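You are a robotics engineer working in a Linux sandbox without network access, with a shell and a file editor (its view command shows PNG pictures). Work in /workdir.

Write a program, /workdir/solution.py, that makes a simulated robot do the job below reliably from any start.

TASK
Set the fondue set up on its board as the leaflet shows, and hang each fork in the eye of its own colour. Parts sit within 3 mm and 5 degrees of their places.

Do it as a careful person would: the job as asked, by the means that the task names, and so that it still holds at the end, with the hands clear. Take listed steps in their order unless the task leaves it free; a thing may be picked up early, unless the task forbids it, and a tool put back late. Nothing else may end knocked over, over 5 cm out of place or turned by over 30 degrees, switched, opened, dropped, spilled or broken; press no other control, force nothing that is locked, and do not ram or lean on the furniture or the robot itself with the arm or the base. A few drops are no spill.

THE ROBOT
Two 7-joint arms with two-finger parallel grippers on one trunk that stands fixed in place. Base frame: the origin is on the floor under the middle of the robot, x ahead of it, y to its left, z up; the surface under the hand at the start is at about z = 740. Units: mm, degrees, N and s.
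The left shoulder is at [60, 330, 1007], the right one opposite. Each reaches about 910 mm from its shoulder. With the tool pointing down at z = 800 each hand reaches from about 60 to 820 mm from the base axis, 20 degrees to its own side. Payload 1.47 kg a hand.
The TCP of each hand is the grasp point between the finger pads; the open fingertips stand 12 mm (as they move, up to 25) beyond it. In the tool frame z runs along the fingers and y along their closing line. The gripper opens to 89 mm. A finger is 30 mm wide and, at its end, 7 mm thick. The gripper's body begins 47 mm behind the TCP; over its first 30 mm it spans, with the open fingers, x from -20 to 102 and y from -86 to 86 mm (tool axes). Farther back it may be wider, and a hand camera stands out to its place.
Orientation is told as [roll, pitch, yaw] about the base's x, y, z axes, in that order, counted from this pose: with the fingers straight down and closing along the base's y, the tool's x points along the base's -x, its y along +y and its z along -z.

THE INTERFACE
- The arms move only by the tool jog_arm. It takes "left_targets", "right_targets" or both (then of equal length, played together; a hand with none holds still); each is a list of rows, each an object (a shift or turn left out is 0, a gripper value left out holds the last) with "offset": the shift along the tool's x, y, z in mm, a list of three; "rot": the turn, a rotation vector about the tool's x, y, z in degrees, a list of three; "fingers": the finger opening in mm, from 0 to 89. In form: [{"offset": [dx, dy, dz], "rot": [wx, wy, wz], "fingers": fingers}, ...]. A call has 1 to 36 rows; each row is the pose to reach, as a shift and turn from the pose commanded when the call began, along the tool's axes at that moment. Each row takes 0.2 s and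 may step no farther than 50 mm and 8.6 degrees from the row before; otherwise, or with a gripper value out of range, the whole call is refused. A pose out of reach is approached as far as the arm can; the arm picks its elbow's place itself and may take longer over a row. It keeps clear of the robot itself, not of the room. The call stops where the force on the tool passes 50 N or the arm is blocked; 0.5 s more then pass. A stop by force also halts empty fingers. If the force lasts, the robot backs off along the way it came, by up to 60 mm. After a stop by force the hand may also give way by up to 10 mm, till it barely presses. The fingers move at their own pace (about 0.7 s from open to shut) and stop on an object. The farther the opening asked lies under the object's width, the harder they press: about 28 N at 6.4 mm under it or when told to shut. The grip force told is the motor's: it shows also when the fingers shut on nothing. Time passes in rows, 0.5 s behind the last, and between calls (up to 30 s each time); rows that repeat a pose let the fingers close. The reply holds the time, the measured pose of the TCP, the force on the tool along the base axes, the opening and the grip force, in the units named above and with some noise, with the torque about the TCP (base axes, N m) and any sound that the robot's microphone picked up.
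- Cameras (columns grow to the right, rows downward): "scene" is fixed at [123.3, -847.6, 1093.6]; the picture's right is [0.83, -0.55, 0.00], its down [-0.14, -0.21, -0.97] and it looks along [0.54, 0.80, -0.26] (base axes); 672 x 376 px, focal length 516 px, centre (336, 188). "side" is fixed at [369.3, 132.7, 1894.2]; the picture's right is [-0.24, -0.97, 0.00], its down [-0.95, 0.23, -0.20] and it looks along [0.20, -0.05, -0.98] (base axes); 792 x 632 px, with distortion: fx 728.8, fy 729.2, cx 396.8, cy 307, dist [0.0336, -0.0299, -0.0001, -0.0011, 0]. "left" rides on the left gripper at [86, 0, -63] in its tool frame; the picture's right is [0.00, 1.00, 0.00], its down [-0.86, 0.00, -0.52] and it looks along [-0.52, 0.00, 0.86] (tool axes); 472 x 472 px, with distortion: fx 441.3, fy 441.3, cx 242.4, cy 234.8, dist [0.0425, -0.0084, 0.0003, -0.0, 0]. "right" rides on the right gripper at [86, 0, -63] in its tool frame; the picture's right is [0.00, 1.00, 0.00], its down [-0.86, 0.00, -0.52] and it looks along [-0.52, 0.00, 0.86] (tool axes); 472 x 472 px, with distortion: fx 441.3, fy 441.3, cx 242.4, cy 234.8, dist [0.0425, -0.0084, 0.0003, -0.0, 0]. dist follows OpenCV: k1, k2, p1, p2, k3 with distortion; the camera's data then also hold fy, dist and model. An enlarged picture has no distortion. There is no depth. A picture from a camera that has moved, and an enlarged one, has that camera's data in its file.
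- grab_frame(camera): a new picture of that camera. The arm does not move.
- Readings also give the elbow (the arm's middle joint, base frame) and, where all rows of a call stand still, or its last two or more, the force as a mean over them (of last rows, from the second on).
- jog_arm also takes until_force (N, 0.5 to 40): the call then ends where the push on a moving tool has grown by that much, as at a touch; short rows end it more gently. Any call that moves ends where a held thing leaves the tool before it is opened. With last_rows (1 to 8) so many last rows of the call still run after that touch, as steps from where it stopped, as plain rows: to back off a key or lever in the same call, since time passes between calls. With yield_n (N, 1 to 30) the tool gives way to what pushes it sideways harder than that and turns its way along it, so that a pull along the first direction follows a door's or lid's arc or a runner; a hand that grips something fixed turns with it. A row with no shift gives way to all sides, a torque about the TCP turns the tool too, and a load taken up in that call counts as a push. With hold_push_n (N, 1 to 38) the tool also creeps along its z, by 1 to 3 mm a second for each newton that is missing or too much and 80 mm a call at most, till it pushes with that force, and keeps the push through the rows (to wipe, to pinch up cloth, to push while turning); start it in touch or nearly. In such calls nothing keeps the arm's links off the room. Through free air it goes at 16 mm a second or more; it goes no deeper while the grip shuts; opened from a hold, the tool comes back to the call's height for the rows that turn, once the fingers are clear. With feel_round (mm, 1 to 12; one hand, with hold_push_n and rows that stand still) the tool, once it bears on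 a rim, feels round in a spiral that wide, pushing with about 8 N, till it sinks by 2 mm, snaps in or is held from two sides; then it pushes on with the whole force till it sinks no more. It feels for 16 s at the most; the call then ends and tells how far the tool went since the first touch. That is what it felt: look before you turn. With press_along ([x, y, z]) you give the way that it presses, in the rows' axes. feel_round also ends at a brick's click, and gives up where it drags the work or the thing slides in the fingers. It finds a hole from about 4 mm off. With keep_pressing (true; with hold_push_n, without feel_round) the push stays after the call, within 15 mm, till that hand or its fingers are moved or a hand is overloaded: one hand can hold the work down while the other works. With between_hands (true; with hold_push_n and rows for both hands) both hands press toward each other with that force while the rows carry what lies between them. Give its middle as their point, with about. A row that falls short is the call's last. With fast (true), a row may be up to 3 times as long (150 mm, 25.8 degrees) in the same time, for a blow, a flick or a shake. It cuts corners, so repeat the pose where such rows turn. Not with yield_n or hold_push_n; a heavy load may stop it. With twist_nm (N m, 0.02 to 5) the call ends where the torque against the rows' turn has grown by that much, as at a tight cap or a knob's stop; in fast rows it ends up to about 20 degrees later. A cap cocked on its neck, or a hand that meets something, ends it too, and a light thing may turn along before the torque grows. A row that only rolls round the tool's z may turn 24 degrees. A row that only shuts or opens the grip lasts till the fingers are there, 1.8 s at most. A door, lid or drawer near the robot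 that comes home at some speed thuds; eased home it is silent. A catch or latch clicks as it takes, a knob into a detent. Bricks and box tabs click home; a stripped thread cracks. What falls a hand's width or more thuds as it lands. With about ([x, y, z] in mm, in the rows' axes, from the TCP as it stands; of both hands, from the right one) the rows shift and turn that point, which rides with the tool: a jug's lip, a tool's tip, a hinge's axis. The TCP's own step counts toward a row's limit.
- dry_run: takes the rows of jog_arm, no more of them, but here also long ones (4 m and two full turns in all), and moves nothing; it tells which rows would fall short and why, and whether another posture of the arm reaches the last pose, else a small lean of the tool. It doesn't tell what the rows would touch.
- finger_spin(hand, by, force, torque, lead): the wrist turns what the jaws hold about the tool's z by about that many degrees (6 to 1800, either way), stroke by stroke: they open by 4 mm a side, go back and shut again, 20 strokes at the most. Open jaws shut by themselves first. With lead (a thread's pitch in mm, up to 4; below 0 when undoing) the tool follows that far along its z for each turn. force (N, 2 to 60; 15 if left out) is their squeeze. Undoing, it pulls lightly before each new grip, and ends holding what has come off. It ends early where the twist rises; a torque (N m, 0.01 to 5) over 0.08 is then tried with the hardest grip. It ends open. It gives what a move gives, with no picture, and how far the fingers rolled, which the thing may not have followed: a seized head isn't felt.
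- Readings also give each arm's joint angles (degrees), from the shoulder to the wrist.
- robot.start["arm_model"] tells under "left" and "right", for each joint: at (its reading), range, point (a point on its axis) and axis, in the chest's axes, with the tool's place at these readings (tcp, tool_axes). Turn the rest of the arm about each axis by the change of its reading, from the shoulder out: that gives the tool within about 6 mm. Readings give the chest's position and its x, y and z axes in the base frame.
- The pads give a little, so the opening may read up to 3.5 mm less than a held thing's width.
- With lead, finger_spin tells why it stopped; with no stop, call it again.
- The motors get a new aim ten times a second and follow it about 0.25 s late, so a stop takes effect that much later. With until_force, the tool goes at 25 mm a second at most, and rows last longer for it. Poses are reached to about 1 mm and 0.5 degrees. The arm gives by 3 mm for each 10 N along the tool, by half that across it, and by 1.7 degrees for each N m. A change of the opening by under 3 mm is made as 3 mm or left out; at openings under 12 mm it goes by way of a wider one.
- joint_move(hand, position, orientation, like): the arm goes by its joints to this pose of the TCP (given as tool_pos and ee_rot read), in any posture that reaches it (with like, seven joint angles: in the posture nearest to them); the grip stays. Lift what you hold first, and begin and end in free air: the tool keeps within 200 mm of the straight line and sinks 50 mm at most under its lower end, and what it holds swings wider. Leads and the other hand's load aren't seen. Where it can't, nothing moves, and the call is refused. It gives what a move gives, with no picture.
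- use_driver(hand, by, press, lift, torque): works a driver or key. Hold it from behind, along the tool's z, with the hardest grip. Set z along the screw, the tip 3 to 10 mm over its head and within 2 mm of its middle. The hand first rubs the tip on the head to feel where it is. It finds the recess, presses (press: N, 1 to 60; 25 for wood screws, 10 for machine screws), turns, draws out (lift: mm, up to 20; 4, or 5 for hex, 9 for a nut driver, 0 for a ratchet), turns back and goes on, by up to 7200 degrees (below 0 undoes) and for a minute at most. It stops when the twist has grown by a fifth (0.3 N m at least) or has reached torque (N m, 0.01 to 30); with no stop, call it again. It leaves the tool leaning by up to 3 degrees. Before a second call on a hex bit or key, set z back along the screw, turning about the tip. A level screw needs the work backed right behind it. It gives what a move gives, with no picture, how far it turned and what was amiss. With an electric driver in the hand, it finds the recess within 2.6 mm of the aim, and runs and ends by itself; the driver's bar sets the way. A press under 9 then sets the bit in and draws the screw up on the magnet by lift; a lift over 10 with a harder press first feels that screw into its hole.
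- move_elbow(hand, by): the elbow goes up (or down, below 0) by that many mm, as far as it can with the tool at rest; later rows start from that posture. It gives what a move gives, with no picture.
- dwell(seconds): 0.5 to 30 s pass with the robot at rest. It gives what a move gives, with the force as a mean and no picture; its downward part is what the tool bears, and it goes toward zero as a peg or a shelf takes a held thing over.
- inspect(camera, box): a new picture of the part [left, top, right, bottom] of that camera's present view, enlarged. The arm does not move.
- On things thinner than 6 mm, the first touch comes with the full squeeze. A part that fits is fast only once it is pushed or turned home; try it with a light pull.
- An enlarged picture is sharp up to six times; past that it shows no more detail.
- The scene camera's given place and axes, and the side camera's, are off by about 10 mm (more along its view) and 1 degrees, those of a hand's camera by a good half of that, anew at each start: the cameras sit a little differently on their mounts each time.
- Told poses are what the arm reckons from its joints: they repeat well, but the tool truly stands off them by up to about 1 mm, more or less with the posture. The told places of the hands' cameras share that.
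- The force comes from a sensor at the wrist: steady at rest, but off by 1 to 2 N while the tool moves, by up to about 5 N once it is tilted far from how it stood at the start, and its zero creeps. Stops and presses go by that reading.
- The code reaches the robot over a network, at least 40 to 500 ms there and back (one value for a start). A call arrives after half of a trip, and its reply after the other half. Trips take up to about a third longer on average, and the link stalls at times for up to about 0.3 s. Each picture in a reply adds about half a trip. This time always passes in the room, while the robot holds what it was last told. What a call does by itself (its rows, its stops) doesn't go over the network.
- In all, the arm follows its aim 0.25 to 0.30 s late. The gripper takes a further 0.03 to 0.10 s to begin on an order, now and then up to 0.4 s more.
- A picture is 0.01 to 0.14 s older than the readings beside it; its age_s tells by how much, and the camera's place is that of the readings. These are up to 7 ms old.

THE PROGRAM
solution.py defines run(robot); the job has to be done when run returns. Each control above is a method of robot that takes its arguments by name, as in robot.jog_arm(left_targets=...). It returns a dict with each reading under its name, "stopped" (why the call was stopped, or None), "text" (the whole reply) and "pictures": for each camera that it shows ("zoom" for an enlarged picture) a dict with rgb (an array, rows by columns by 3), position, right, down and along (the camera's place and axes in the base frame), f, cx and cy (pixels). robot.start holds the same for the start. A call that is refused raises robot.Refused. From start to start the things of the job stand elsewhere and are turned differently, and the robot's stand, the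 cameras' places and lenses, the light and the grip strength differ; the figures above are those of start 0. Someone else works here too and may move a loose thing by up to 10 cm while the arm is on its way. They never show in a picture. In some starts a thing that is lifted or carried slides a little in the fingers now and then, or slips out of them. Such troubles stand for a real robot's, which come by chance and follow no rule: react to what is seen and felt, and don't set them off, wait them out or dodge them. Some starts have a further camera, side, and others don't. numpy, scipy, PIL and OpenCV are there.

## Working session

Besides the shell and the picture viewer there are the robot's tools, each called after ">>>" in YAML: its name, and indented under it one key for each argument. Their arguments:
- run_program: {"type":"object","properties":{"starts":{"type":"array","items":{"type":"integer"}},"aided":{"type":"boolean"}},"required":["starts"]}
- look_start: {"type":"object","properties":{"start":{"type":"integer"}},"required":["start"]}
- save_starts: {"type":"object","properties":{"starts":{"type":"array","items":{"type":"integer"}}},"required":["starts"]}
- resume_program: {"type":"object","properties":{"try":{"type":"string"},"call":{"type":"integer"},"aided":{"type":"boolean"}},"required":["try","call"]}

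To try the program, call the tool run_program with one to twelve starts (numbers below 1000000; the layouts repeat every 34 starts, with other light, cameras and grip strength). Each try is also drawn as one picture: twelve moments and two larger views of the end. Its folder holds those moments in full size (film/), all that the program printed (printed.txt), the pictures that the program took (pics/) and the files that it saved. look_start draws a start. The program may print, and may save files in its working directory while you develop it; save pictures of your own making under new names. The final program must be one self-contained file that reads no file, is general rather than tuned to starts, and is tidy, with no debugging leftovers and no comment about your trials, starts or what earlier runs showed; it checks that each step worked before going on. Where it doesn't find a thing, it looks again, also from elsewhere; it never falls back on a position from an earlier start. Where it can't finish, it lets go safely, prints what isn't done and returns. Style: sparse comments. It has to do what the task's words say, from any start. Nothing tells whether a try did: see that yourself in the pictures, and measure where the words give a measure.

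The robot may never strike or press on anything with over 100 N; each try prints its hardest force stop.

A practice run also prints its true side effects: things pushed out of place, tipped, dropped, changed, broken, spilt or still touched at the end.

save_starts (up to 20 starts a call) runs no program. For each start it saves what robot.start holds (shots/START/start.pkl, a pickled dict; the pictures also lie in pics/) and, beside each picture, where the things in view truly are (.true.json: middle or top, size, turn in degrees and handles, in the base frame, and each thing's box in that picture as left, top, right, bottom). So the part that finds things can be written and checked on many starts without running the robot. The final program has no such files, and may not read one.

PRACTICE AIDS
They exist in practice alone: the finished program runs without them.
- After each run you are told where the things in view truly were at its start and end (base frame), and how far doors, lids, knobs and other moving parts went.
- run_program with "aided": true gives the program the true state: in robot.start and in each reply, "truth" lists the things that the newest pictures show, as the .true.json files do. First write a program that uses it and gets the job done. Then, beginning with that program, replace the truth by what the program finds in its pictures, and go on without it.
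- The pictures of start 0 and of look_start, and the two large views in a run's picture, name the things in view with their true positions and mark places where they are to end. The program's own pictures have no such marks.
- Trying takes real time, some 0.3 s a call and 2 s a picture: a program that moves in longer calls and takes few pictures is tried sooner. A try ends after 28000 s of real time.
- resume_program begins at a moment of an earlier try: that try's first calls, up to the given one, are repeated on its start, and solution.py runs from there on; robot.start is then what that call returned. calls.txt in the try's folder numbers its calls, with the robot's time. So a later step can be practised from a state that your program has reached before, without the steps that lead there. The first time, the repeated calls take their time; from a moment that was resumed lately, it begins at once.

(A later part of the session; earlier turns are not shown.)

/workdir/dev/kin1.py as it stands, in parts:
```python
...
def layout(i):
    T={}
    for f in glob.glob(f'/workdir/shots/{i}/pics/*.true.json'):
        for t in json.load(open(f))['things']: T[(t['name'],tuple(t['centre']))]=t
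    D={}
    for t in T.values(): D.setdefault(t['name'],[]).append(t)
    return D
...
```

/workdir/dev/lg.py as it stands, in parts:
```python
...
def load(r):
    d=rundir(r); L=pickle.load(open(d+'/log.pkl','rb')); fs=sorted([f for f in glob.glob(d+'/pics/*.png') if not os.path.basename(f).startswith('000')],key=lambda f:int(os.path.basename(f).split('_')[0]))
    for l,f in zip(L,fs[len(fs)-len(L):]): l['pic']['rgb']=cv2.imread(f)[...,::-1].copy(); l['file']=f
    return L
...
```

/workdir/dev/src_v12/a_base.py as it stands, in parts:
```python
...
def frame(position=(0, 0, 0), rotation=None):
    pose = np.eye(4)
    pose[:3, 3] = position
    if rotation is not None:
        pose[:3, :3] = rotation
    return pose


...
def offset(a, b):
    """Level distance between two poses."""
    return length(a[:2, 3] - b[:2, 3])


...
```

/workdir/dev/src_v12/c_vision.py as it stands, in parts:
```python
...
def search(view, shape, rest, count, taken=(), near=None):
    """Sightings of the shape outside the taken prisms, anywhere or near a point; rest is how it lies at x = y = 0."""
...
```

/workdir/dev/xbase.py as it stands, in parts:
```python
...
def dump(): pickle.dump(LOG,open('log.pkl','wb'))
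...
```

```bash
cd /workdir/dev; cat > /tmp/potb.py <<'E'
import sys; sys.path.insert(0,'/workdir/dev')
import glob,re,numpy as np
from kin1 import layout
rows=[]
for f in sorted(glob.glob('/workdir/runs/0[3-4]*/out.txt')):
    L=open(f).read().split('\n'); st=int(f.split('start')[1].split('/')[0])
    for i,l in enumerate(L):
        if re.search(r'\] pot (left|right) tilt',l):
            m=re.search(r'confirm.*err\[(.*)\]',L[i+2])
            if m:
                e=np.array(m.group(1).split(),float); T=layout(st%34)['fondue pot'][0]; a=np.radians(T['yaw']-90)
                rows.append((st,T['yaw'],e[0],e[1],e[0]*np.cos(a)+e[1]*np.sin(a),-e[0]*np.sin(a)+e[1]*np.cos(a)))
            break
A=np.array(rows); np.set_printoptions(precision=2,suppress=True); print(len(A),A[:,2:].mean(0),A[:,2:].std(0))
a=np.radians(A[:,1]-90); M=np.r_[np.c_[np.ones(len(a)),0*a,np.cos(a),-np.sin(a)],np.c_[0*a,np.ones(len(a)),np.sin(a),np.cos(a)]]
print(np.linalg.lstsq(M,np.r_[A[:,2],A[:,3]],rcond=None)[0])
E
python /tmp/potb.py; grep -h "sight.*board" ../runs/034*/out.txt | head -0; for r in ../runs/034_start125 ../runs/034_start127; do grep -n -A22 "\] pot left tilt" $r/out.txt | cut -c1-200 | head -30; done
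```

```text
39 [-0.34 -0.3  -0.23 -0.05] [0.59 0.63 0.77 0.54]
[-0.38 -0.27 -0.22 -0.12]
77:[253 498s] pot left tilt 18 margin 30
78-[257 505s]   confirm 0.93/0.85 err[ 0.7  0.4 -0. ]
79-[259 508s]   confirm 0.87/0.62 err[-0.3  0.3 -0. ]
80-[262 515s]   picked gap 8.6 force 28.1
81-[265 523s]   sight 0.56/0.33 0.58/0.31 0.59/1.00 held moved [ 2.4  0.1  0.2  0.2  0.7 -2.9]  board [-0.2  0.3] -0.0 err[-0.3 -0.  -0. ]
82-[267 526s]   sight 0.62/0.37 0.63/0.37 0.63/1.00 held moved [ 0.3 -0.  -0.5 -0.1 -0.4 -0. ]  board [-0.3  0.2] -0.0 err[-0.5 -0.1  0. ]
83-[274 538s]   witness moved [-2.  -0.1 -0.1  0.9 -0.1 -0.8] err rel board [ 0.6 -1.   1.2] tilt 1/1.0 yaw 0.8 0.63/1.00
84-[276 544s]   lower -1.0 [0.1, -0.9, -2.6]
85-[285 561s]   examine pot 1 [581. 112. 878.] e0.94 p0.71 lean 0 err[ 0.9 -0.6  0. ] 
86-[285 561s]   found pot sits rel [1.5 0.3 0. ] lean 0.0 yaw 0.6 err[ 1.1 -0.2  0. ] 
87-[285 561s] splash guard left tilt 0 margin 30
88-[290 570s]   confirm 0.79/0.93 err[ 0.9 -0.3  0. ]
89-[292 572s]   confirm 0.75/0.81 err[ 0.6 -0.2  0. ]
90-[295 579s]   picked gap 78.4 force 27.6
91-[298 586s]   sight 0.71/0.69 0.51/0.77 0.70/1.00 held moved [ 0.   0.2  1.1  0.1  0.3 -0. ]  board [-0.4 -0.8] -0.3 err[-1.4 -1.1  0. ]
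92-[300 588s]   sight 0.70/0.75 0.72/0.73 0.60/1.00 held moved [-0.1 -0.1 -0.2 -0.1 -0.1 -0. ]  board [-0.4 -0.6] -0.3 err[-1.4 -1.   0. ]
93-[302 595s]   lower 0.6 [-0.1, 0.2, -0.3]
94-[305 598s]   verify splash guard True 0.59/1.00 0.75/0.93 0.75/0.93 [0.1 0.3 0. ] err[ 0.9 -0.5 -0. ]
95-[305 598s] green fork right tilt 34 margin 26
96-[312 613s]   confirm 0.76/0.99 err[ 0.3 -0.5  0. ]
97-[314 615s]   confirm 0.75/1.00 err[-0.  -0.6  0. ]
98-[317 622s]   picked gap 12.9 force 27.6
99-[328 634s]   sight 0.83/1.00 0.86/1.00 0.70/1.00 held moved [ 0.1 -0.  -0.4 -0.1 -0.2 -0. ]  board [0.1 0.4] 0.2 err[ 0.1 -0.1  0. ]
71:[228 439s] pot left tilt 18 margin 30
72-[232 446s]   confirm 0.94/0.65 err[-0.2  0.9 -0. ]
73-[234 449s]   confirm 0.92/0.71 err[-0.6  0.3 -0. ]
74-[237 456s]   picked gap 8.0 force 21.0
75-[240 465s]   sight 0.56/0.22 0.56/0.22 0.61/1.00 held moved [ 2.5  2.8  2.9  1.5  1.4 -3.6] SLID board [ 0.1 -0.1] -0.0 err[ 0.1  0.2 -0. ]
76-[242 467s]   sight 0.60/0.23 0.55/0.24 0.63/1.00 held moved [-0.2 -0.1 -0.4 -0.3  0.3 -0.2]  board [-0.2  0. ] -0.1 err[-0.3  0.3 -0. ]
77-[247 478s]   witness moved [-1.4 -0.3 -0.5  1.3  0.1 -0.8] err rel board [ 1.2 -1.2  1.6] tilt 1/1.1 yaw 0.9 0.69/1.00
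78-[249 485s]   lower -1.7 [-0.3, 0.4, -2.0]
79-[258 502s]   examine pot 1 [530.  62. 878.] e0.94 p0.67 lean 0 err[0.4 0.3 1. ] 
80-[258 502s]   found pot sits rel [ 0.8  0.2 -0. ] lean 0.0 yaw 0.7 err[0.4 0.6 1. ] 
81-[258 502s] splash guard left tilt 0 margin 30
82-[263 510s]   confirm 0.78/0.89 err[0.1 0.8 0. ]
83-[265 512s]   confirm 0.74/0.81 err[-0.1  0.7  0. ]
84-[268 519s]   picked gap 77.6 force 20.6
85-[271 526s]   sight 0.59/0.88 0.61/0.87 0.68/1.00 held moved [-0.1 -0.1  0.5 -0.1 -0.   0. ]  board [ 0.5 -0.1] 0.1 err[0.8 0.1 0. ]
86-[273 528s]   sight 0.67/0.90 0.67/0.90 0.51/1.00 held moved [ 0.1  0.1 -0.2  0.  -0.3 -0. ]  board [ 0.5 -0.1] 0.1 err[0.8 0.2 0. ]
87-[275 535s]   lower -0.1 [0.0, 0.5, 0.6]
88-[278 538s]   verify splash guard True 0.63/1.00 0.75/0.86 0.75/0.86 [0.2 1.  0. ] err[0.2 0.  1. ]
89-[278 538s] green fork right tilt 30 margin 19
90-[285 552s]   confirm 0.74/0.98 err[-1.7 -0.6  0. ]
91-[287 555s]   confirm 0.79/1.00 err[-1.6 -0.3  0. ]
92-[290 561s]   picked gap 12.7 force 20.7
93-[299 571s]   sight 0.75/1.00 0.82/1.00 0.69/1.00 held moved [ 0.5 -0.2 -0.6 -0.3 -0.2 -0.1]  board [-0.8 -1. ] 0.1 err[-0.6 -0.8  0. ]
```

```bash
cd /workdir/dev; grep -l "witness" *.py; cat lg.py; sed -n 20,60p vt.py; ls ../runs/03[1-4]*/log.pkl | wc -l; cat ../src/c_vision.py | sed -n 95,400p
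```

```text
b5.py
final_v10.py
final_v11.py
final_v12.py
final_v9.py
hook.py
q1.py
solution_025.py
z2.py
import pickle,sys,cv2,numpy as np,glob,os
def rundir(r):
    return r if os.path.isdir(str(r)) else glob.glob('/workdir/runs/%03d_*'%int(r))[0]
def load(r):
    d=rundir(r); L=pickle.load(open(d+'/log.pkl','rb')); fs=sorted([f for f in glob.glob(d+'/pics/*.png') if not os.path.basename(f).startswith('000')],key=lambda f:int(os.path.basename(f).split('_')[0]))
    for l,f in zip(L,fs[len(fs)-len(L):]): l['pic']['rgb']=cv2.imread(f)[...,::-1].copy(); l['file']=f
    return L
def mont(ims,nc,fn='/workdir/dev/m.png'):
    h=max(i.shape[0] for i in ims);w=max(i.shape[1] for i in ims)
    ims=[np.pad(i,((0,h-i.shape[0]),(0,w-i.shape[1]),(0,0))) for i in ims]
    while len(ims)%nc: ims.append(ims[0]*0)
    cv2.imwrite(fn,np.vstack([np.hstack(ims[i:i+nc]) for i in range(0,len(ims),nc)]))
if __name__=='__main__':
    L=load(sys.argv[1]); a=sys.argv[2]
    ids=[i for i,l in enumerate(L) if any(t in l['tag'] for t in a[1:].split(','))] if a[0]==':' else eval(a)
    nc=int(sys.argv[3]); sc=float(sys.argv[4]) if len(sys.argv)>4 else 1; ims=[]
    for i in ids:
        im=L[i]['pic']['rgb'][...,::-1].copy()
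        if len(sys.argv)>5: im=(255*(im/255.)**float(sys.argv[5])).astype(np.uint8)
        im=cv2.resize(im,None,fx=sc,fy=sc,interpolation=cv2.INTER_AREA if sc<1 else cv2.INTER_CUBIC)
        cv2.putText(im,'%d %s'%(i,L[i]['tag']),(5,15),0,0.5,(255,0,255),1); ims.append(im)
    mont(ims,nc); print(len(L))
    if n=='stove ring': return standing(c[0],c[1],c[2]-4,t['yaw'])@shift(0,-9.7)
    if n=='fondue pot': return standing(c[0],c[1],z,t['yaw']-90)@shift(-30)
    if 'fork' in n: return standing(*c,t['yaw']+90)@OLDFORK
    if 'board' in n: return standing(c[0],c[1],z,t['yaw'])@shift(100)
    return standing(c[0],c[1],z,0)
def draw(v,shape,pose,sc=1,im=None,col=(255,0,255),others=(),gamma=1):
    if im is None: im=cv2.resize((v.rgb[...,::-1]**gamma*255).astype(np.uint8),None,fx=sc,fy=sc,interpolation=cv2.INTER_CUBIC)
    P=v.outline(shape,pose,others,6)[0]
    for u in (v.project(apply(pose,P))+.5)*sc-.5:
        cv2.circle(im,(int(u[0]*16),int(u[1]*16)),10,col,-1,cv2.LINE_AA,4)
    return im
RUNS=['/workdir/runs/011_start%d'%i for i in (2,3,4,6,8,22)]+['/workdir/runs/009_start30']
def tr(v,name): return [tpose(t) for t in v.l['truth'] if t['name']==name]
def calib(V,H,verbose=False):
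    for n,h in H.items():
        S=[v for v in V if v.hand is h and v.tag=='survey']; h.balance=white_balance(S[0])
        B=[v for v in V if v.hand is h and v.tag=='board']+[S[2],S[3]]; T=tr(B[0],'fondue board')[0]
        B=[v for v in B if tr(v,'fondue board') and offset(tr(v,'fondue board')[0],T)<2]
        ss=[track(v,BOARD,T,level(BOARD,18,3,12),(10,10,10,1,1,3)) for v in B]
        keep=[i for i,s in enumerate(ss) if s.share>.3 and s.edges>.35]
        if not keep: continue
        flat=standing(*ss[keep[0]].pose[:3,3],yaw_of(ss[keep[0]].pose))
        poses=[ss[i].pose for i in keep]
        pose,corr,mis=calibrate([B[i] for i in keep],BOARD,poses,at_height(flat,TABLE)); h.mount=corr
        if verbose: print(n,len(keep),'mount',as_six(corr),'mis %.2f'%mis,'err',as_six(inverse(T@shift(-100))@pose@shift(-100))[[0,1,5]],[(round(float(s.edges),2),round(float(s.share),2)) for s in ss],np.array([judge(B[i],BOARD,pose).edges for i in keep]))
import functools,pickle,os
def ready(r,*want):
    V,H=views(r,want); f='/workdir/dev/cal_%s.pkl'%os.path.basename(r)
    if os.path.exists(f):
        for n,(m,b) in pickle.load(open(f,'rb')).items(): H[n].mount,H[n].balance=m,b
    else:
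        V2,H2=views(r,('survey','board')); calib(V2,H2)
        for n in H: H[n].mount,H[n].balance=H2[n].mount,H2[n].balance
        pickle.dump({n:(h.mount,h.balance) for n,h in H.items()},open(f,'wb'))
    return V
def crop(v,shape,pose,size=400,gamma=.7,others=(),pad=1.15):
    P=v.project(apply(pose,v.outline(shape,pose,others,3)[0])); lo,hi=P.min(0),P.max(0); c=(lo+hi)/2; w=(hi-lo).max()*pad+8; sc=size/w
    M=np.array([[sc,0,size/2-sc*c[0]],[0,sc,size/2-sc*c[1]]]); im=cv2.warpAffine((v.rgb[...,::-1]**gamma*255).astype(np.uint8),M,(size,size),flags=cv2.INTER_CUBIC)
    for u in v.project(apply(pose,v.outline(shape,pose,others,9/sc)[0]))@M[:,:2].T+M[:,2]:
        cv2.circle(im,(int(u[0]*16),int(u[1]*16)),14,(255,0,255) ,-1,cv2.LINE_AA,4)
    return im
28
        visible = ~self.hides(points, eye)
        return points[visible], tangents[visible]


@dataclass
class Balls:
    """An arm, as something that is in the way of a camera."""

    balls: np.ndarray

    def hides(self, points, eye):
        return (segment_gaps(self.balls[:, None, :3], points, eye) < self.balls[:, 3:]).any(0)


@dataclass
class Backdrop:
    """Points on edges behind a thing; what is in line with them cannot be told from them."""

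    points: np.ndarray

    def hides(self, points, eye):
        return (unit(points - eye) @ unit(self.points - eye).T).max(1) > np.cos(0.006)


def hidden(points, camera, others):
    """Which points the others, each a (shape, pose), hide from the camera."""
    masks = [other.hides(apply(inverse(pose), points), (inverse(pose) @ camera)[:3, 3]) for other, pose in others]
    return np.any(masks + [np.zeros(len(points), bool)], 0)


class View:
    """One picture of a hand's camera."""

    def __init__(self, picture, hand):
        axes = Rotation.from_matrix(np.transpose([picture[key] for key in ("right", "down", "along")]))
        self.hand, self.gap = hand, hand.gap
        self.tool = frame(hand.pose[:3, 3], axes.as_matrix() @ CAMERA[:3, :3].T)
        self.focus, self.centre = picture["f"], np.float32([picture["cx"], picture["cy"]]) - 0.5
        self.distortion = picture.get("dist", (0, 0))[:2]
        self.rgb = np.float32(picture["rgb"]) / 255
        self.size = np.float32(self.rgb.shape[1::-1])
        self.lab = cv2.GaussianBlur(cv2.cvtColor(self.rgb, cv2.COLOR_RGB2Lab), (0, 0), 0.8)
        self.maps = {}

    @property
    def camera(self):
        return self.tool @ CAMERA @ self.hand.mount

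    def pixels(self, points):
        """Pixels of points in the camera's frame."""
        flat = points[..., :2] / np.maximum(points[..., 2:], 1)
        square = np.minimum(flat[..., :1] ** 2 + flat[..., 1:] ** 2, 1)
        return flat * (self.focus * (1 + square * (self.distortion[0] + self.distortion[1] * square))) + self.centre

    def project(self, points):
        return self.pixels(apply(inverse(self.camera), points))

    def ground(self, pixels, z):
        rays = np.c_[(pixels - self.centre) / self.focus, np.ones(len(pixels))] @ self.camera[:3, :3].T
        return self.camera[:3, 3] + rays * (z - self.camera[2, 3]) / np.minimum(rays[:, 2:], -0.4)

    @property
    def middle(self):
        """The spot of the table in the middle of the picture."""
        return frame(self.ground(self.size[None] / 2, TABLE)[0])

    def grain(self, pose):
        """Millimetres to a pixel at this pose."""
        return length(pose[:3, 3] - self.camera[:3, 3]) / self.focus

    @property
    def finger_depth(self):
        key = self.hand.mount.tobytes()
        if key not in self.maps:
            self.maps[key] = self.cast_fingers(CAMERA @ self.hand.mount)
        return self.maps[key]

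    def cast_fingers(self, mount):
        grid = np.stack(np.meshgrid(*[np.arange(0, n, 2.0) for n in self.size]), -1)
        rays = np.dstack([(grid - self.centre) / self.focus, np.ones(grid.shape[:2])]) @ mount[:3, :3].T
        tip, half, depth = fingertip(self.gap), self.gap / 2, np.full(grid.shape[:2], 1e4, np.float32)
        for side, (thick, end) in itertools.product((1, -1), ((9, tip + 1), (15, tip - 12), (30, tip - 36))):
            corners = np.array([(-16, side * (half - 0.3), -50), (16.5, side * (half + thick), end)])
            hits = (corners[:, None, None] - mount[:3, 3]) / (rays + 1e-9)
            enter, leave = hits.min(0).max(-1), hits.max(0).min(-1)
            depth = np.where((enter < leave) & (enter < depth), np.float32(enter), depth)
        return cv2.erode(depth, np.ones((3, 3)))

    def shows(self, points, pixels):
        inside = (np.minimum(pixels, self.size - 1 - pixels).min(-1) > 3) & (points[..., 2] > 20)
        return inside & (points[..., 2] < sample(self.finger_depth, pixels / 2, cv2.INTER_NEAREST) + 1)

    @cached_property
    def colours(self):
        rgb = cv2.GaussianBlur(self.rgb, (0, 0), 1) * self.hand.balance
        hue, purity, value = cv2.split(cv2.cvtColor(rgb, cv2.COLOR_RGB2HSV))
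        value = value / np.percentile(value[:len(value) * 3 // 5], 60)

        def tint(middle, width, least, most=1.0):
            near = ramp(np.abs(wrap(hue - middle)), 1.4 * width, 0.8 * width) * ramp(value, 0.15, 0.3)
            return near * ramp(purity, least - 0.12, least + 0.05) * ramp(purity, most + 0.13, most)

        maps = {"red": tint(3, 12, 0.52), "yellow": tint(54, 10, 0.68), "green": tint(118, 24, 0.45),
                "blue": tint(216, 24, 0.3), "purple": tint(290, 35, 0.28), "wood": tint(28, 20, 0.33),
                "pale": tint(52, 15, 0.26, 0.55) * ramp(value, 0.5, 0.8), "table": tint(102, 32, 0.16, 0.4),
                "paper": ramp(purity, 0.3, 0.18) * ramp(value, 0.7, 0.95), "dark": ramp(value, 0.62, 0.42),
                "white": ramp(purity, 0.23, 0.16) * ramp(value, 0.85, 1.15)}
        maps["paper"] *= 1 - maps["table"]
        smooth = ramp(cv2.GaussianBlur(length(self.edge_field(0)), (0, 0), 3), 0.3, 0.12)
        maps["ground"] = np.maximum(maps["table"] * smooth, maps["wood"])
        return {name: np.uint8(255 * values) for name, values in maps.items()}

    def edge_field(self, blur):
        """Edge directions as doubled angles, weighed by contrast."""
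        if blur not in self.maps:
            if blur:
                self.maps[blur] = cv2.GaussianBlur(self.edge_field(0), (0, 0), blur) * float(np.hypot(1, blur / 1.8))
            else:
                gx, gy = (cv2.Sobel(self.lab, -1, i, 1 - i, scale=1 / 8) for i in (1, 0))
                power = (gx * gx + gy * gy).sum(-1, keepdims=True) + 2.0 ** 2
                self.maps[0] = np.dstack([(gx * gx - gy * gy).sum(-1), 2 * (gx * gy).sum(-1)]) / power
        return self.maps[blur]

    def facing(self, shape, pose, spacing):
        """The shape's edge points that face this camera, in the shape's frame."""
        return shape.outline((inverse(pose) @ self.camera)[:3, 3], spacing * self.grain(pose))

    def outline(self, shape, pose, others=(), spacing=4.0):
        """The shape's edge points that this picture shows."""
        points, tangents = self.facing(shape, pose, spacing)
        seen = apply(inverse(self.camera) @ pose, points)
        keep = self.shows(seen, self.pixels(seen)) & ~hidden(apply(pose, points), self.camera, others)
        return points[keep], tangents[keep], keep.sum() / max(len(keep), 1)

    def normals(self, relative, points, tangents):
        seen = apply(relative, points)
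        pixels = self.pixels(seen)
        along = unit(self.pixels(seen + 0.2 * tangents @ np.swapaxes(relative[..., :3, :3], -1, -2)) - pixels)
        return seen, pixels, along[..., ::-1] * np.float32((-1, 1))

    def edge_score(self, poses, points, tangents, step=0.0):
        """For each pose: how well the points lie on edges of their own direction, within about the step."""
        if not len(points):
            return np.zeros(len(poses))
        seen, pixels, normal = self.normals(np.float32(inverse(self.camera) @ poses), points, tangents)
        values = sample(self.edge_field(round(0.5 * step / self.grain(poses[len(poses) // 2]))), pixels)
        x, y = normal[..., 0], normal[..., 1]
        agree = np.minimum(values[..., 0] * (x * x - y * y) + values[..., 1] * 2 * x * y, 1)
        return np.where(self.shows(seen, pixels), agree, UNSEEN).mean(-1)

    def evidence(self, shape, pose, others=(), step=0.25, par=UNSEEN):
        """How many edge points bear out the pose, less those that gainsay it; what it hides counts nothing."""
        points, tangents, _ = self.outline(shape, pose, others)
        return len(points) * (self.edge_score(pose[None], points, tangents, step)[0] - par)

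    def paint_scores(self, poses, paint):
        """For each pose and patch of paint: how many of its points have the colour, and how many are shown."""
        relative, hits, counts = np.float32(inverse(self.camera) @ poses), [], []
        for colour, points in paint:
            seen = np.float32(apply(relative, points))
            pixels = self.pixels(seen)
            shown = self.shows(seen, pixels)
            values = sample(self.colours[colour.split()[-1]], pixels) / np.float32(255)
            hits.append(((1 - values if colour.startswith("not") else values) * shown).mean(-1))
            counts.append(shown.mean(-1))
        return np.array(hits), np.array(counts)

    def edge_points(self, relative, points, tangents, window):
        """Where the nearest strong edges cross the points' normals: pixels, normals and weights."""
        _, pixels, normal = self.normals(relative, points, tangents)
        steps = np.arange(-window - 1, window + 1.01, 0.5)
        profiles = sample(self.lab, pixels[:, None] + normal[:, None] * steps[:, None], cv2.INTER_CUBIC)
        slope, steps = length(profiles[:, 2:] - profiles[:, :-2]), steps[2:-2]
        before, here, after = slope[:, :-2], slope[:, 1:-1], slope[:, 2:]
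        merit = np.sqrt(here) * ((here >= after) & (here > before)) * np.exp(-(steps / window) ** 2 * 1.5)
        pick = np.arange(len(points)), merit.argmax(1)
        bend = np.minimum(before[pick] - 2 * here[pick] + after[pick], -1e-6)
        moves = steps[pick[1]] + np.clip(0.25 * (before[pick] - after[pick]) / bend, -0.5, 0.5)
        return pixels + normal * moves[:, None], normal, (merit[pick] > 0) * ramp(here[pick], 1, 6)


def paint_score(views, poses, shape):
    hits, counts = np.sum([view.paint_scores(poses, shape.paint) for view in views], 0)
    return (hits / np.maximum(counts, 0.6)).mean(0)


def adjust(views, shape, arrange, spread, others=(), windows=(4, 2.5, 1.5)):
    """Fits numbers to the edges. arrange(numbers) gives the shape's pose and a correction of the camera."""
    numbers, spread = np.zeros(len(spread)), np.maximum(spread, 1e-4)
    for window in windows:
        pose, correction = arrange(numbers)
        matches = []
        for view in views:
            points, tangents, _ = view.outline(shape, pose, others)
            if len(points):
                relative = inverse(view.camera @ correction) @ pose
                matches.append((view, points, *view.edge_points(relative, points, tangents, window)))
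        if not matches:
            break

        def misses(trial):
            pose, correction = arrange(trial)
            return np.concatenate([((view.pixels(apply(inverse(view.camera @ correction) @ pose, points)) - goal)
                                    * normal).sum(1) for view, points, goal, normal, _ in matches])

        weights = np.concatenate([match[-1] for match in matches])
        for _ in range(4):
            miss = misses(numbers)
            slopes = np.transpose([misses(numbers + 0.01 * axis) - miss for axis in np.eye(len(spread))]) / 0.01
            trust = 0.2 * weights / (1 + (miss / (0.3 * window)) ** 2)
            normal_matrix = slopes.T @ (slopes * trust[:, None]) + np.diag(spread ** -2.0)
            numbers = numbers - np.linalg.solve(normal_matrix, slopes.T @ (trust * miss) + numbers / spread ** 2)
    return numbers


@dataclass
class Sighting:
    pose: np.ndarray
    edges: float
    paint: float
    share: float

    @property
    def quality(self):
        return (self.edges + self.paint) / 2 * min(1, 0.4 + self.share)


def swings(pivot, pose, sixes):
    """The pose moved by each of the sixes, in the pivot's frame."""
    return pivot @ nudge(sixes) @ inverse(pivot) @ pose


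def refine(views, shape, pose, spread, pivot, others=()):
    six = adjust(views, shape, lambda six: (swings(pivot, pose, six), np.eye(4)), spread, others)
    return swings(pivot, pose, six)


def judge(view, shape, pose, others=()):
    points, tangents, share = view.outline(shape, pose, others)
    edges = view.edge_score(pose[None], points, tangents)[0] / shape.contrast
    if not shape.paint:
        return Sighting(pose, edges, 1.0, share)
    hits, counts = view.paint_scores(pose[None], shape.paint)
    return Sighting(pose, edges, hits.sum() / max(counts.sum(), 0.5), share)


def track(view, shape, pose, span, spread, pivot=None, others=(), lever=None):
    """The best pose within the span of the given one, fitted as freely as the spread allows."""
    pivot = shift(*pose[:3, 3]) if pivot is None else pivot
    span = np.array(span, float)
    scale = np.r_[1, 1, 1, np.full(3, np.radians(1) * (lever or shape.reach or 1))]
    step = max(1.2 * view.grain(pose), (np.prod((2 * span * scale)[span > 0]) / 2500) ** (1 / max(1, (span > 0).sum())))
    while span.any():
        points, tangents, _ = view.outline(shape, pose, others)
        thin = max(1, len(points) // 90)
        counts = np.ceil(span * scale / step).astype(int)
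        sixes = np.array(list(itertools.product(*[np.linspace(-s, s, 2 * n + 1) for s, n in zip(span, counts)])))
        poses = swings(pivot, pose, sixes)
        scores = view.edge_score(poses, points[::thin], tangents[::thin], step)
        if shape.paint:
            scores = scores + 0.5 * paint_score([view], poses, shape)
        pose = poses[(scores - 0.03 * length(sixes / np.maximum(span, 1e-6))).argmax()]
        span, step = (span > 0) * 1.5 * step / scale * (step > 2.5 * view.grain(pose)), step / 3
    return judge(view, shape, refine([view], shape, pose, spread, pivot, others), others)


def level(shape, distance, angle, rise=0.0):
    return np.array([distance, distance, rise, 0, 0, angle if shape.reach else 0])


def search(view, shape, rest, count, taken=(), near=None):
    """Sightings of the shape outside the taken prisms, anywhere or near a point; rest is how it lies at x = y = 0."""
    height = apply(rest, shape.paint[0][1])[:, 2].mean()
    corners = view.ground(np.array([(0, 0), (0, 1), (1, 0), (1, 1)]) * view.size, height)[:, :2]
    low, high = (corners.min(0), corners.max(0)) if near is None else (near[:2] - 24, near[:2] + 24)
    step = max(2.0, np.sqrt(np.prod(high - low)) / 170)
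    grid = np.stack(np.meshgrid(*[np.arange(a, b, step) for a, b in zip(low, high)]), -1).reshape(-1, 2)
    grid = grid[room_gaps(np.c_[grid, np.full(len(grid), rest[2, 3] + 5)], 0, taken) > 3]
    places = np.tile(np.eye(4), (len(grid), 1, 1))
    places[:, :2, 3] = grid
    places = places[view.paint_scores(places @ rest, shape.paint[:1])[0][0] > 0.3]
    if not len(places):
        return []
    places = places[::len(places) // 6000 + 1]
    turns = np.array([turn("z", yaw) @ rest for yaw in np.arange(0, shape.period if shape.reach else 1, 12)])
    poses = (places[:, None] @ turns).reshape(-1, 4, 4)
    scores = np.concatenate([paint_score([view], poses[i:i + 8000], shape) for i in range(0, len(poses), 8000)])
    best = np.argsort(-scores)[:4000]
    points, tangents = shape.outline(apply(inverse(rest), [(0, 0, TABLE + 2000)])[0], 3.0)
    thin = max(1, len(points) // 60)
    poses = poses[best]
    scores = scores[best] + 0.7 * view.edge_score(poses, points[::thin], tangents[::thin], step)
    sightings = []
    while len(sightings) < count and scores.max() > 0.5:
        pose = poses[scores.argmax()]
        sightings.append(track(view, shape, pose, level(shape, 6, 8), level(shape, 5, 5)))
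        alike = np.abs(poses[:, :3, :3] - pose[:3, :3]).max((1, 2)) < 0.7
        scores[(length(poses[:, :2, 3] - pose[:2, 3]) < 18) & alike] = 0
    return sightings


def locate(views, shape, pose, centre, rise, others):
    """Fits a pose to views from several sides, free in all ways; rise is how far up the first view's ray it may be."""
    random, pivot = np.random.default_rng(0), shift(z=centre)
    ray = (views[0].camera - pose @ pivot)[:3, 3]
    poses = np.tile(pose, (9000, 1, 1))
```

```bash
cd /workdir/dev; cat z2.py | head -40; cat q1.py | head -40; sed -n 400,483p ../src/c_vision.py
```

```text
# witness planning on logged hover states
from w1 import *
class Rb: pass
class Stop(Exception): pass
for r in sorted(glob.glob(sys.argv[1])):
    if not os.path.exists(r+'/log.pkl'): continue
    V=logged(r,'hover pot')
    if not V: continue
    v=V[0]; n=int(r.split('start')[1])%34; rb=Rb(); rb.start=pickle.load(open(f'/workdir/shots/{n}/start.pkl','rb'))
    J=Job(rb); J0,T=state(v); J.board,J.leaflet,J.things,J.surveyed=J0.board,J0.leaflet,J0.things,True
    rd=J.hands[0].readings
    shift_=np.array(v.l['read']['chest position'])-rd['chest position']
    rd.update(v.l['read']); h=next(h for h in J.hands if h.name==v.l['hand']); h.opening=0; J.parked={h.other}; J.brink=282
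    def vf(options):
        t0=time.time(); plan=choose([(c,hd,(c,p),[p,p]) for c,hd,p in options],[1],89,J.obstacles())
        if plan is None: print(r[-11:],'NONE'); raise Stop
        c,p=plan.choice; ways=[]; plan.hand.hop=ways.append
        try: plan.hand.travel(plan.posture,J.obstacles()); g=plan.hand.way_gap(ways[0],np.zeros((0,4)),J.obstacles(),0).min()
        except Setback: g=-99
        pose=T['pot'].pose; others=[(Balls(h.balls()),np.eye(4)),(J.scene(),J.board)]
        hid=[hidden(apply(pose,P),p@CAMERA,others).mean() for P in (circle(64,66,36),HANDLE[:,1:])]
        print(r[-11:],shift_,h.name,'grip at',(inverse(pose)@h.pose)[:2,3].round(),'cost %.0f margin %.0f tilt %.0f bearing %.0f'%(c,plan.margin,180-lean_of(p),wrap(yaw_of(p)+180)),'hidden',np.array(hid),'way %.0f'%g,'eye',((p@CAMERA)[:3,3]-pose[:3,3]).round(),'%.1fs'%(time.time()-t0)); raise Stop
    J.view_from=vf
    try: J.witness(h,T['pot'],v.l['extra']['held'])
    except Stop: pass
from p6 import *
import glob
for run in sorted(glob.glob('/workdir/runs/046*')):
    for l in lg.load(run):
        if l['tag']!='witness pot' or 'balls' not in l['extra']: continue
        T=[t for t in l['truth'] if t['name']=='fondue pot']
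        v=mk(l); r=room(l); pose=l['extra']['pose']; name='left' if l['hand']=='right' else 'right'
        hp=frame(l['read'][name+'_tool_pos'],Rotation.from_euler('xyz',l['read'][name+'_ee_rot'],degrees=True).as_matrix()@FINGERS_DOWN)
        if offset(hp,pose)>120: continue
        others=[(Balls(l['extra']['balls']),np.eye(4)),(r.scene(),r.board)]
        out=[]
        for looks in (POT.bare,POT_BODY):
            seen=judge(v,looks,locate([v],looks,pose,48,0,others),others)
            if looks is POT_BODY:
                before,now=(apply(inverse(e)@hp,[(0,0,16)])[0] for e in (pose,seen.pose))
                seen.pose=seen.pose@turn('z',np.degrees(np.arctan2(now[1],now[0])-np.arctan2(before[1],before[0])))
            out.append(seen)
        print(run[-8:],l['call'],'e %.2f %.2f sh %.2f %.2f'%(out[0].edges,out[1].edges,out[0].share,out[1].share),as_six(inverse(out[0].pose)@out[1].pose).round(1),'hidden %.2f'%hidden(apply(pose,POT.bare.paint[-1][1]),v.camera,others).mean())
    poses = np.tile(pose, (9000, 1, 1))
    poses[:, :3, 3] += np.outer(rise * (random.exponential(size=len(poses)) - 0.3), ray / ray[2])
    for step, swing in ((7, 24), (5, 12), (3, 6), (1.5, 3)):
        sixes = random.normal(size=(len(poses), 6)) * np.repeat((step, swing), 3) * random.random((len(poses), 1))
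        poses = poses @ pivot @ nudge(sixes) @ inverse(pivot)
        scores = 0.7 * paint_score(views, poses, shape) - np.maximum(0, TABLE + 3 - (poses @ pivot)[:, 2, 3]) / 20
        for view in views:
            points, tangents = view.facing(shape, pose, 5)
            thin = max(1, len(points) // 45)
            scores += view.edge_score(poses, points[::thin], tangents[::thin], step) / len(views)
        poses = np.repeat(poses[np.argsort(-scores)[:20]], 150, 0)
        pose = poses[0]
    return refine(views, shape, pose, (3, 3, 3, 3, 3, 3), pose @ pivot, others)


def agreement(views, shape, pose, others=()):
    """How well all the pictures together bear out the shape at this pose."""
    outlines = [(view, *view.outline(shape, pose, others)) for view in views]
    shown = [(view.edge_score(pose[None], points, tangents, 3)[0], len(points), share)
             for view, points, tangents, share in outlines if share > 0.3]
    if not shown:
        return Sighting(pose, 0.0, 0.0, 0.0)
    edges, weights, shares = np.transpose(shown)
    paint = paint_score(views, pose[None], shape)[0]
    return Sighting(pose, np.average(edges, weights=weights) / shape.contrast, paint, shares.sum())


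def best_painted(views, shape, pose, stages, least_x=0.0):
    """The level pose near this one whose paint agrees best, and how well; a stage is (spans, steps) in x, y and yaw."""
    for spans, steps in stages:
        grid = itertools.product(*[np.arange(-span, span + 1, step) for span, step in zip(spans, steps)])
        poses = swings(pose, pose, np.array([(x, y, 0, 0, 0, yaw) for x, y, yaw in grid], float))
        poses[:, 0, 3] = np.maximum(poses[:, 0, 3], least_x)
        scores = np.concatenate([paint_score(views, poses[i:i + 8000], shape) for i in range(0, len(poses), 8000)])
        pose = poses[scores.argmax()]
    return pose, scores.max()


def viewpoint(target, attitude, distance):
    """The pose of a tool with this attitude that has the target in plain view of its camera."""
    return frame(target, attitude[:3, :3]) @ frame(-apply(CAMERA, [(0, -0.1 * distance, distance)])[0])


def white_balance(view):
    """Gains that give the table, which fills most of the view, its usual green."""
    middle = np.median(view.rgb[:280].reshape(-1, 3), 0)
    return np.float32(np.clip(np.array([0.86, 1, 0.72]) * middle[1] / middle, 0.8, 1.25))


def table_edge(views):
    """The x of the nearest line that lies mostly on the table."""
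    lines = np.array([shift(x, 0, TABLE) for x in range(200, 480, 4)])
    paint = [("table", segment((0, -500, 0), (0, 500, 0), 50))]
    hits, counts = np.sum([view.paint_scores(lines, paint) for view in views], 0)[:, 0]
    return lines[np.argmax(hits > 0.5 * counts + 0.05), 0, 3]


def calibrate(views, shape, poses, guess):
    """The correction of the camera's mount and the shape's pose that agree with all views; also the misfit."""
    spread = np.array([8, 8, 8, 0.8, 0.8, 0.8, 20, 20, 3])
    points = [view.outline(shape, pose, spacing=12)[0] for view, pose in zip(views, poses)]
    goals = [view.project(apply(pose, own)) for view, pose, own in zip(views, poses, points)]

    def arrange(numbers):
        return guess @ standing(numbers[6], numbers[7], 0, numbers[8]), nudge(numbers[:6])

    def misses(numbers):
        pose, correction = arrange(numbers)
        return np.concatenate([view.pixels(apply(inverse(view.camera @ correction) @ pose, own)) - goal
                               for view, own, goal in zip(views, points, goals)]).ravel()

    rough = least_squares(lambda x: np.r_[0.1 * misses(x), x / spread], np.zeros(9), diff_step=1e-3).x
    fine = adjust(views, shape, lambda x: arrange(rough + x), spread, windows=(4, 3, 2, 1.5, 1.5))
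    return (*arrange(rough + fine), np.sqrt(np.mean(misses(rough) ** 2)))


def squint(views, distance):
    """A turn of the camera about what it sees at this distance that centres it between the open fingers."""
    asides = []
    for view in map(copy, views):
        view.maps = {view.hand.mount.tobytes(): np.full_like(view.finger_depth, 1e4)}
        pose = track(view, FINGERTIPS, view.tool, (4, 4, 4, 0, 0, 0), (4, 4, 4, 0, 0, 0)).pose
        asides.append((inverse(view.tool) @ pose)[1, 3])
    return shift(z=distance) @ turn("y", np.degrees(np.median(asides) / (distance - 130))) @ shift(z=-distance)
```

```bash
cd /workdir/dev; cat p6.py | head -30; cat > r1.py <<'E'
from p6 import *
import glob
D=[]
for run in sorted(glob.glob('/workdir/runs/03[1-4]*')+glob.glob('/workdir/runs/040*')+glob.glob('/workdir/runs/046*')):
    if not os.path.exists(run+'/log.pkl'): continue
    L=pickle.load(open(run+'/log.pkl','rb'))
    fs=sorted([f for f in glob.glob(run+'/pics/*.png') if not os.path.basename(f).startswith('000')],key=lambda f:int(os.path.basename(f).split('_')[0]))
    for l,f in zip(L,fs[len(fs)-len(L):]):
        if l['tag']!='witness pot' or 'balls' not in l['extra'] or not l['truth']: continue
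        T=[t for t in l['truth'] if t['name']=='fondue pot']; B=[t for t in l['truth'] if t['name']=='fondue board']
        name='left' if l['hand']=='right' else 'right'
        if not(T and B) or offset(frame(l['read'][name+'_tool_pos']),l['extra']['pose'])>120: continue
        l['pic']['rgb']=cv2.imread(f)[...,::-1].copy(); D.append((run,l,T[0],B[0]))
pickle.dump(D,open('/tmp/wit.pkl','wb')); print(len(D))
E
python r1.py
```

```text
from off import *
import lg
def mk(l):
    h=HS[l['hand']]; h.mount,h.balance=l['extra']['mounts'][h.name]; h.gap=l['read'][h.name+'_finger_gap']; p=l['pic']
    h.pose=frame(l['read'][h.name+'_tool_pos']); v=View(p,h); v.src=(255*(p['rgb']/255.)**0.5).astype(np.uint8); return v
def room(l):
    r=Job.__new__(Job); e=l['extra']; r.board=e['board']; r.things=fondue_set(r.board)
    for t in r.things: t.pose,t.sits=e['things'][t.name]
    return r
if __name__=='__main__':
    L=lg.load('/workdir/runs/046_start532'); ims=[]
    for l in L:
        if l['tag'] in('sight stove_ring','hover stove_ring'):
            v=mk(l); r=room(l); held=l['extra']['held']; T=[t for t in l['truth'] if t['name']=='stove ring']
            k=r.things[7].kind; p=r.measure_held(v,k,held); q=v.tool@held
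            f=lambda p:'%s lean %.1f yaw %.1f e %.2f'%(apply(p,[(0,9.7,4)])[0],lean_of(p),wrap(yaw_of(p),120),judge(v,RING,p).edges)
            print(l['call'],'prior',f(q),'| fit',f(p),'| true',T and (T[0]['centre'],T[0]['tilt'],wrap(T[0]['yaw'],120)))
            if l['call'] in(350,352,501): ims.append(draw(v,[(RING,q,(255,0,0)),(RING,p,(0,255,0))],2)[100:,:700])
    lg.mont(ims[:2],2)Traceback (most recent call last):
  File "/workdir/dev/r1.py", line 5, in <module>
    if not os.path.exists(run+'/log.pkl'): continue
           ^^
NameError: name 'os' is not defined. Did you forget to import 'os'?
```

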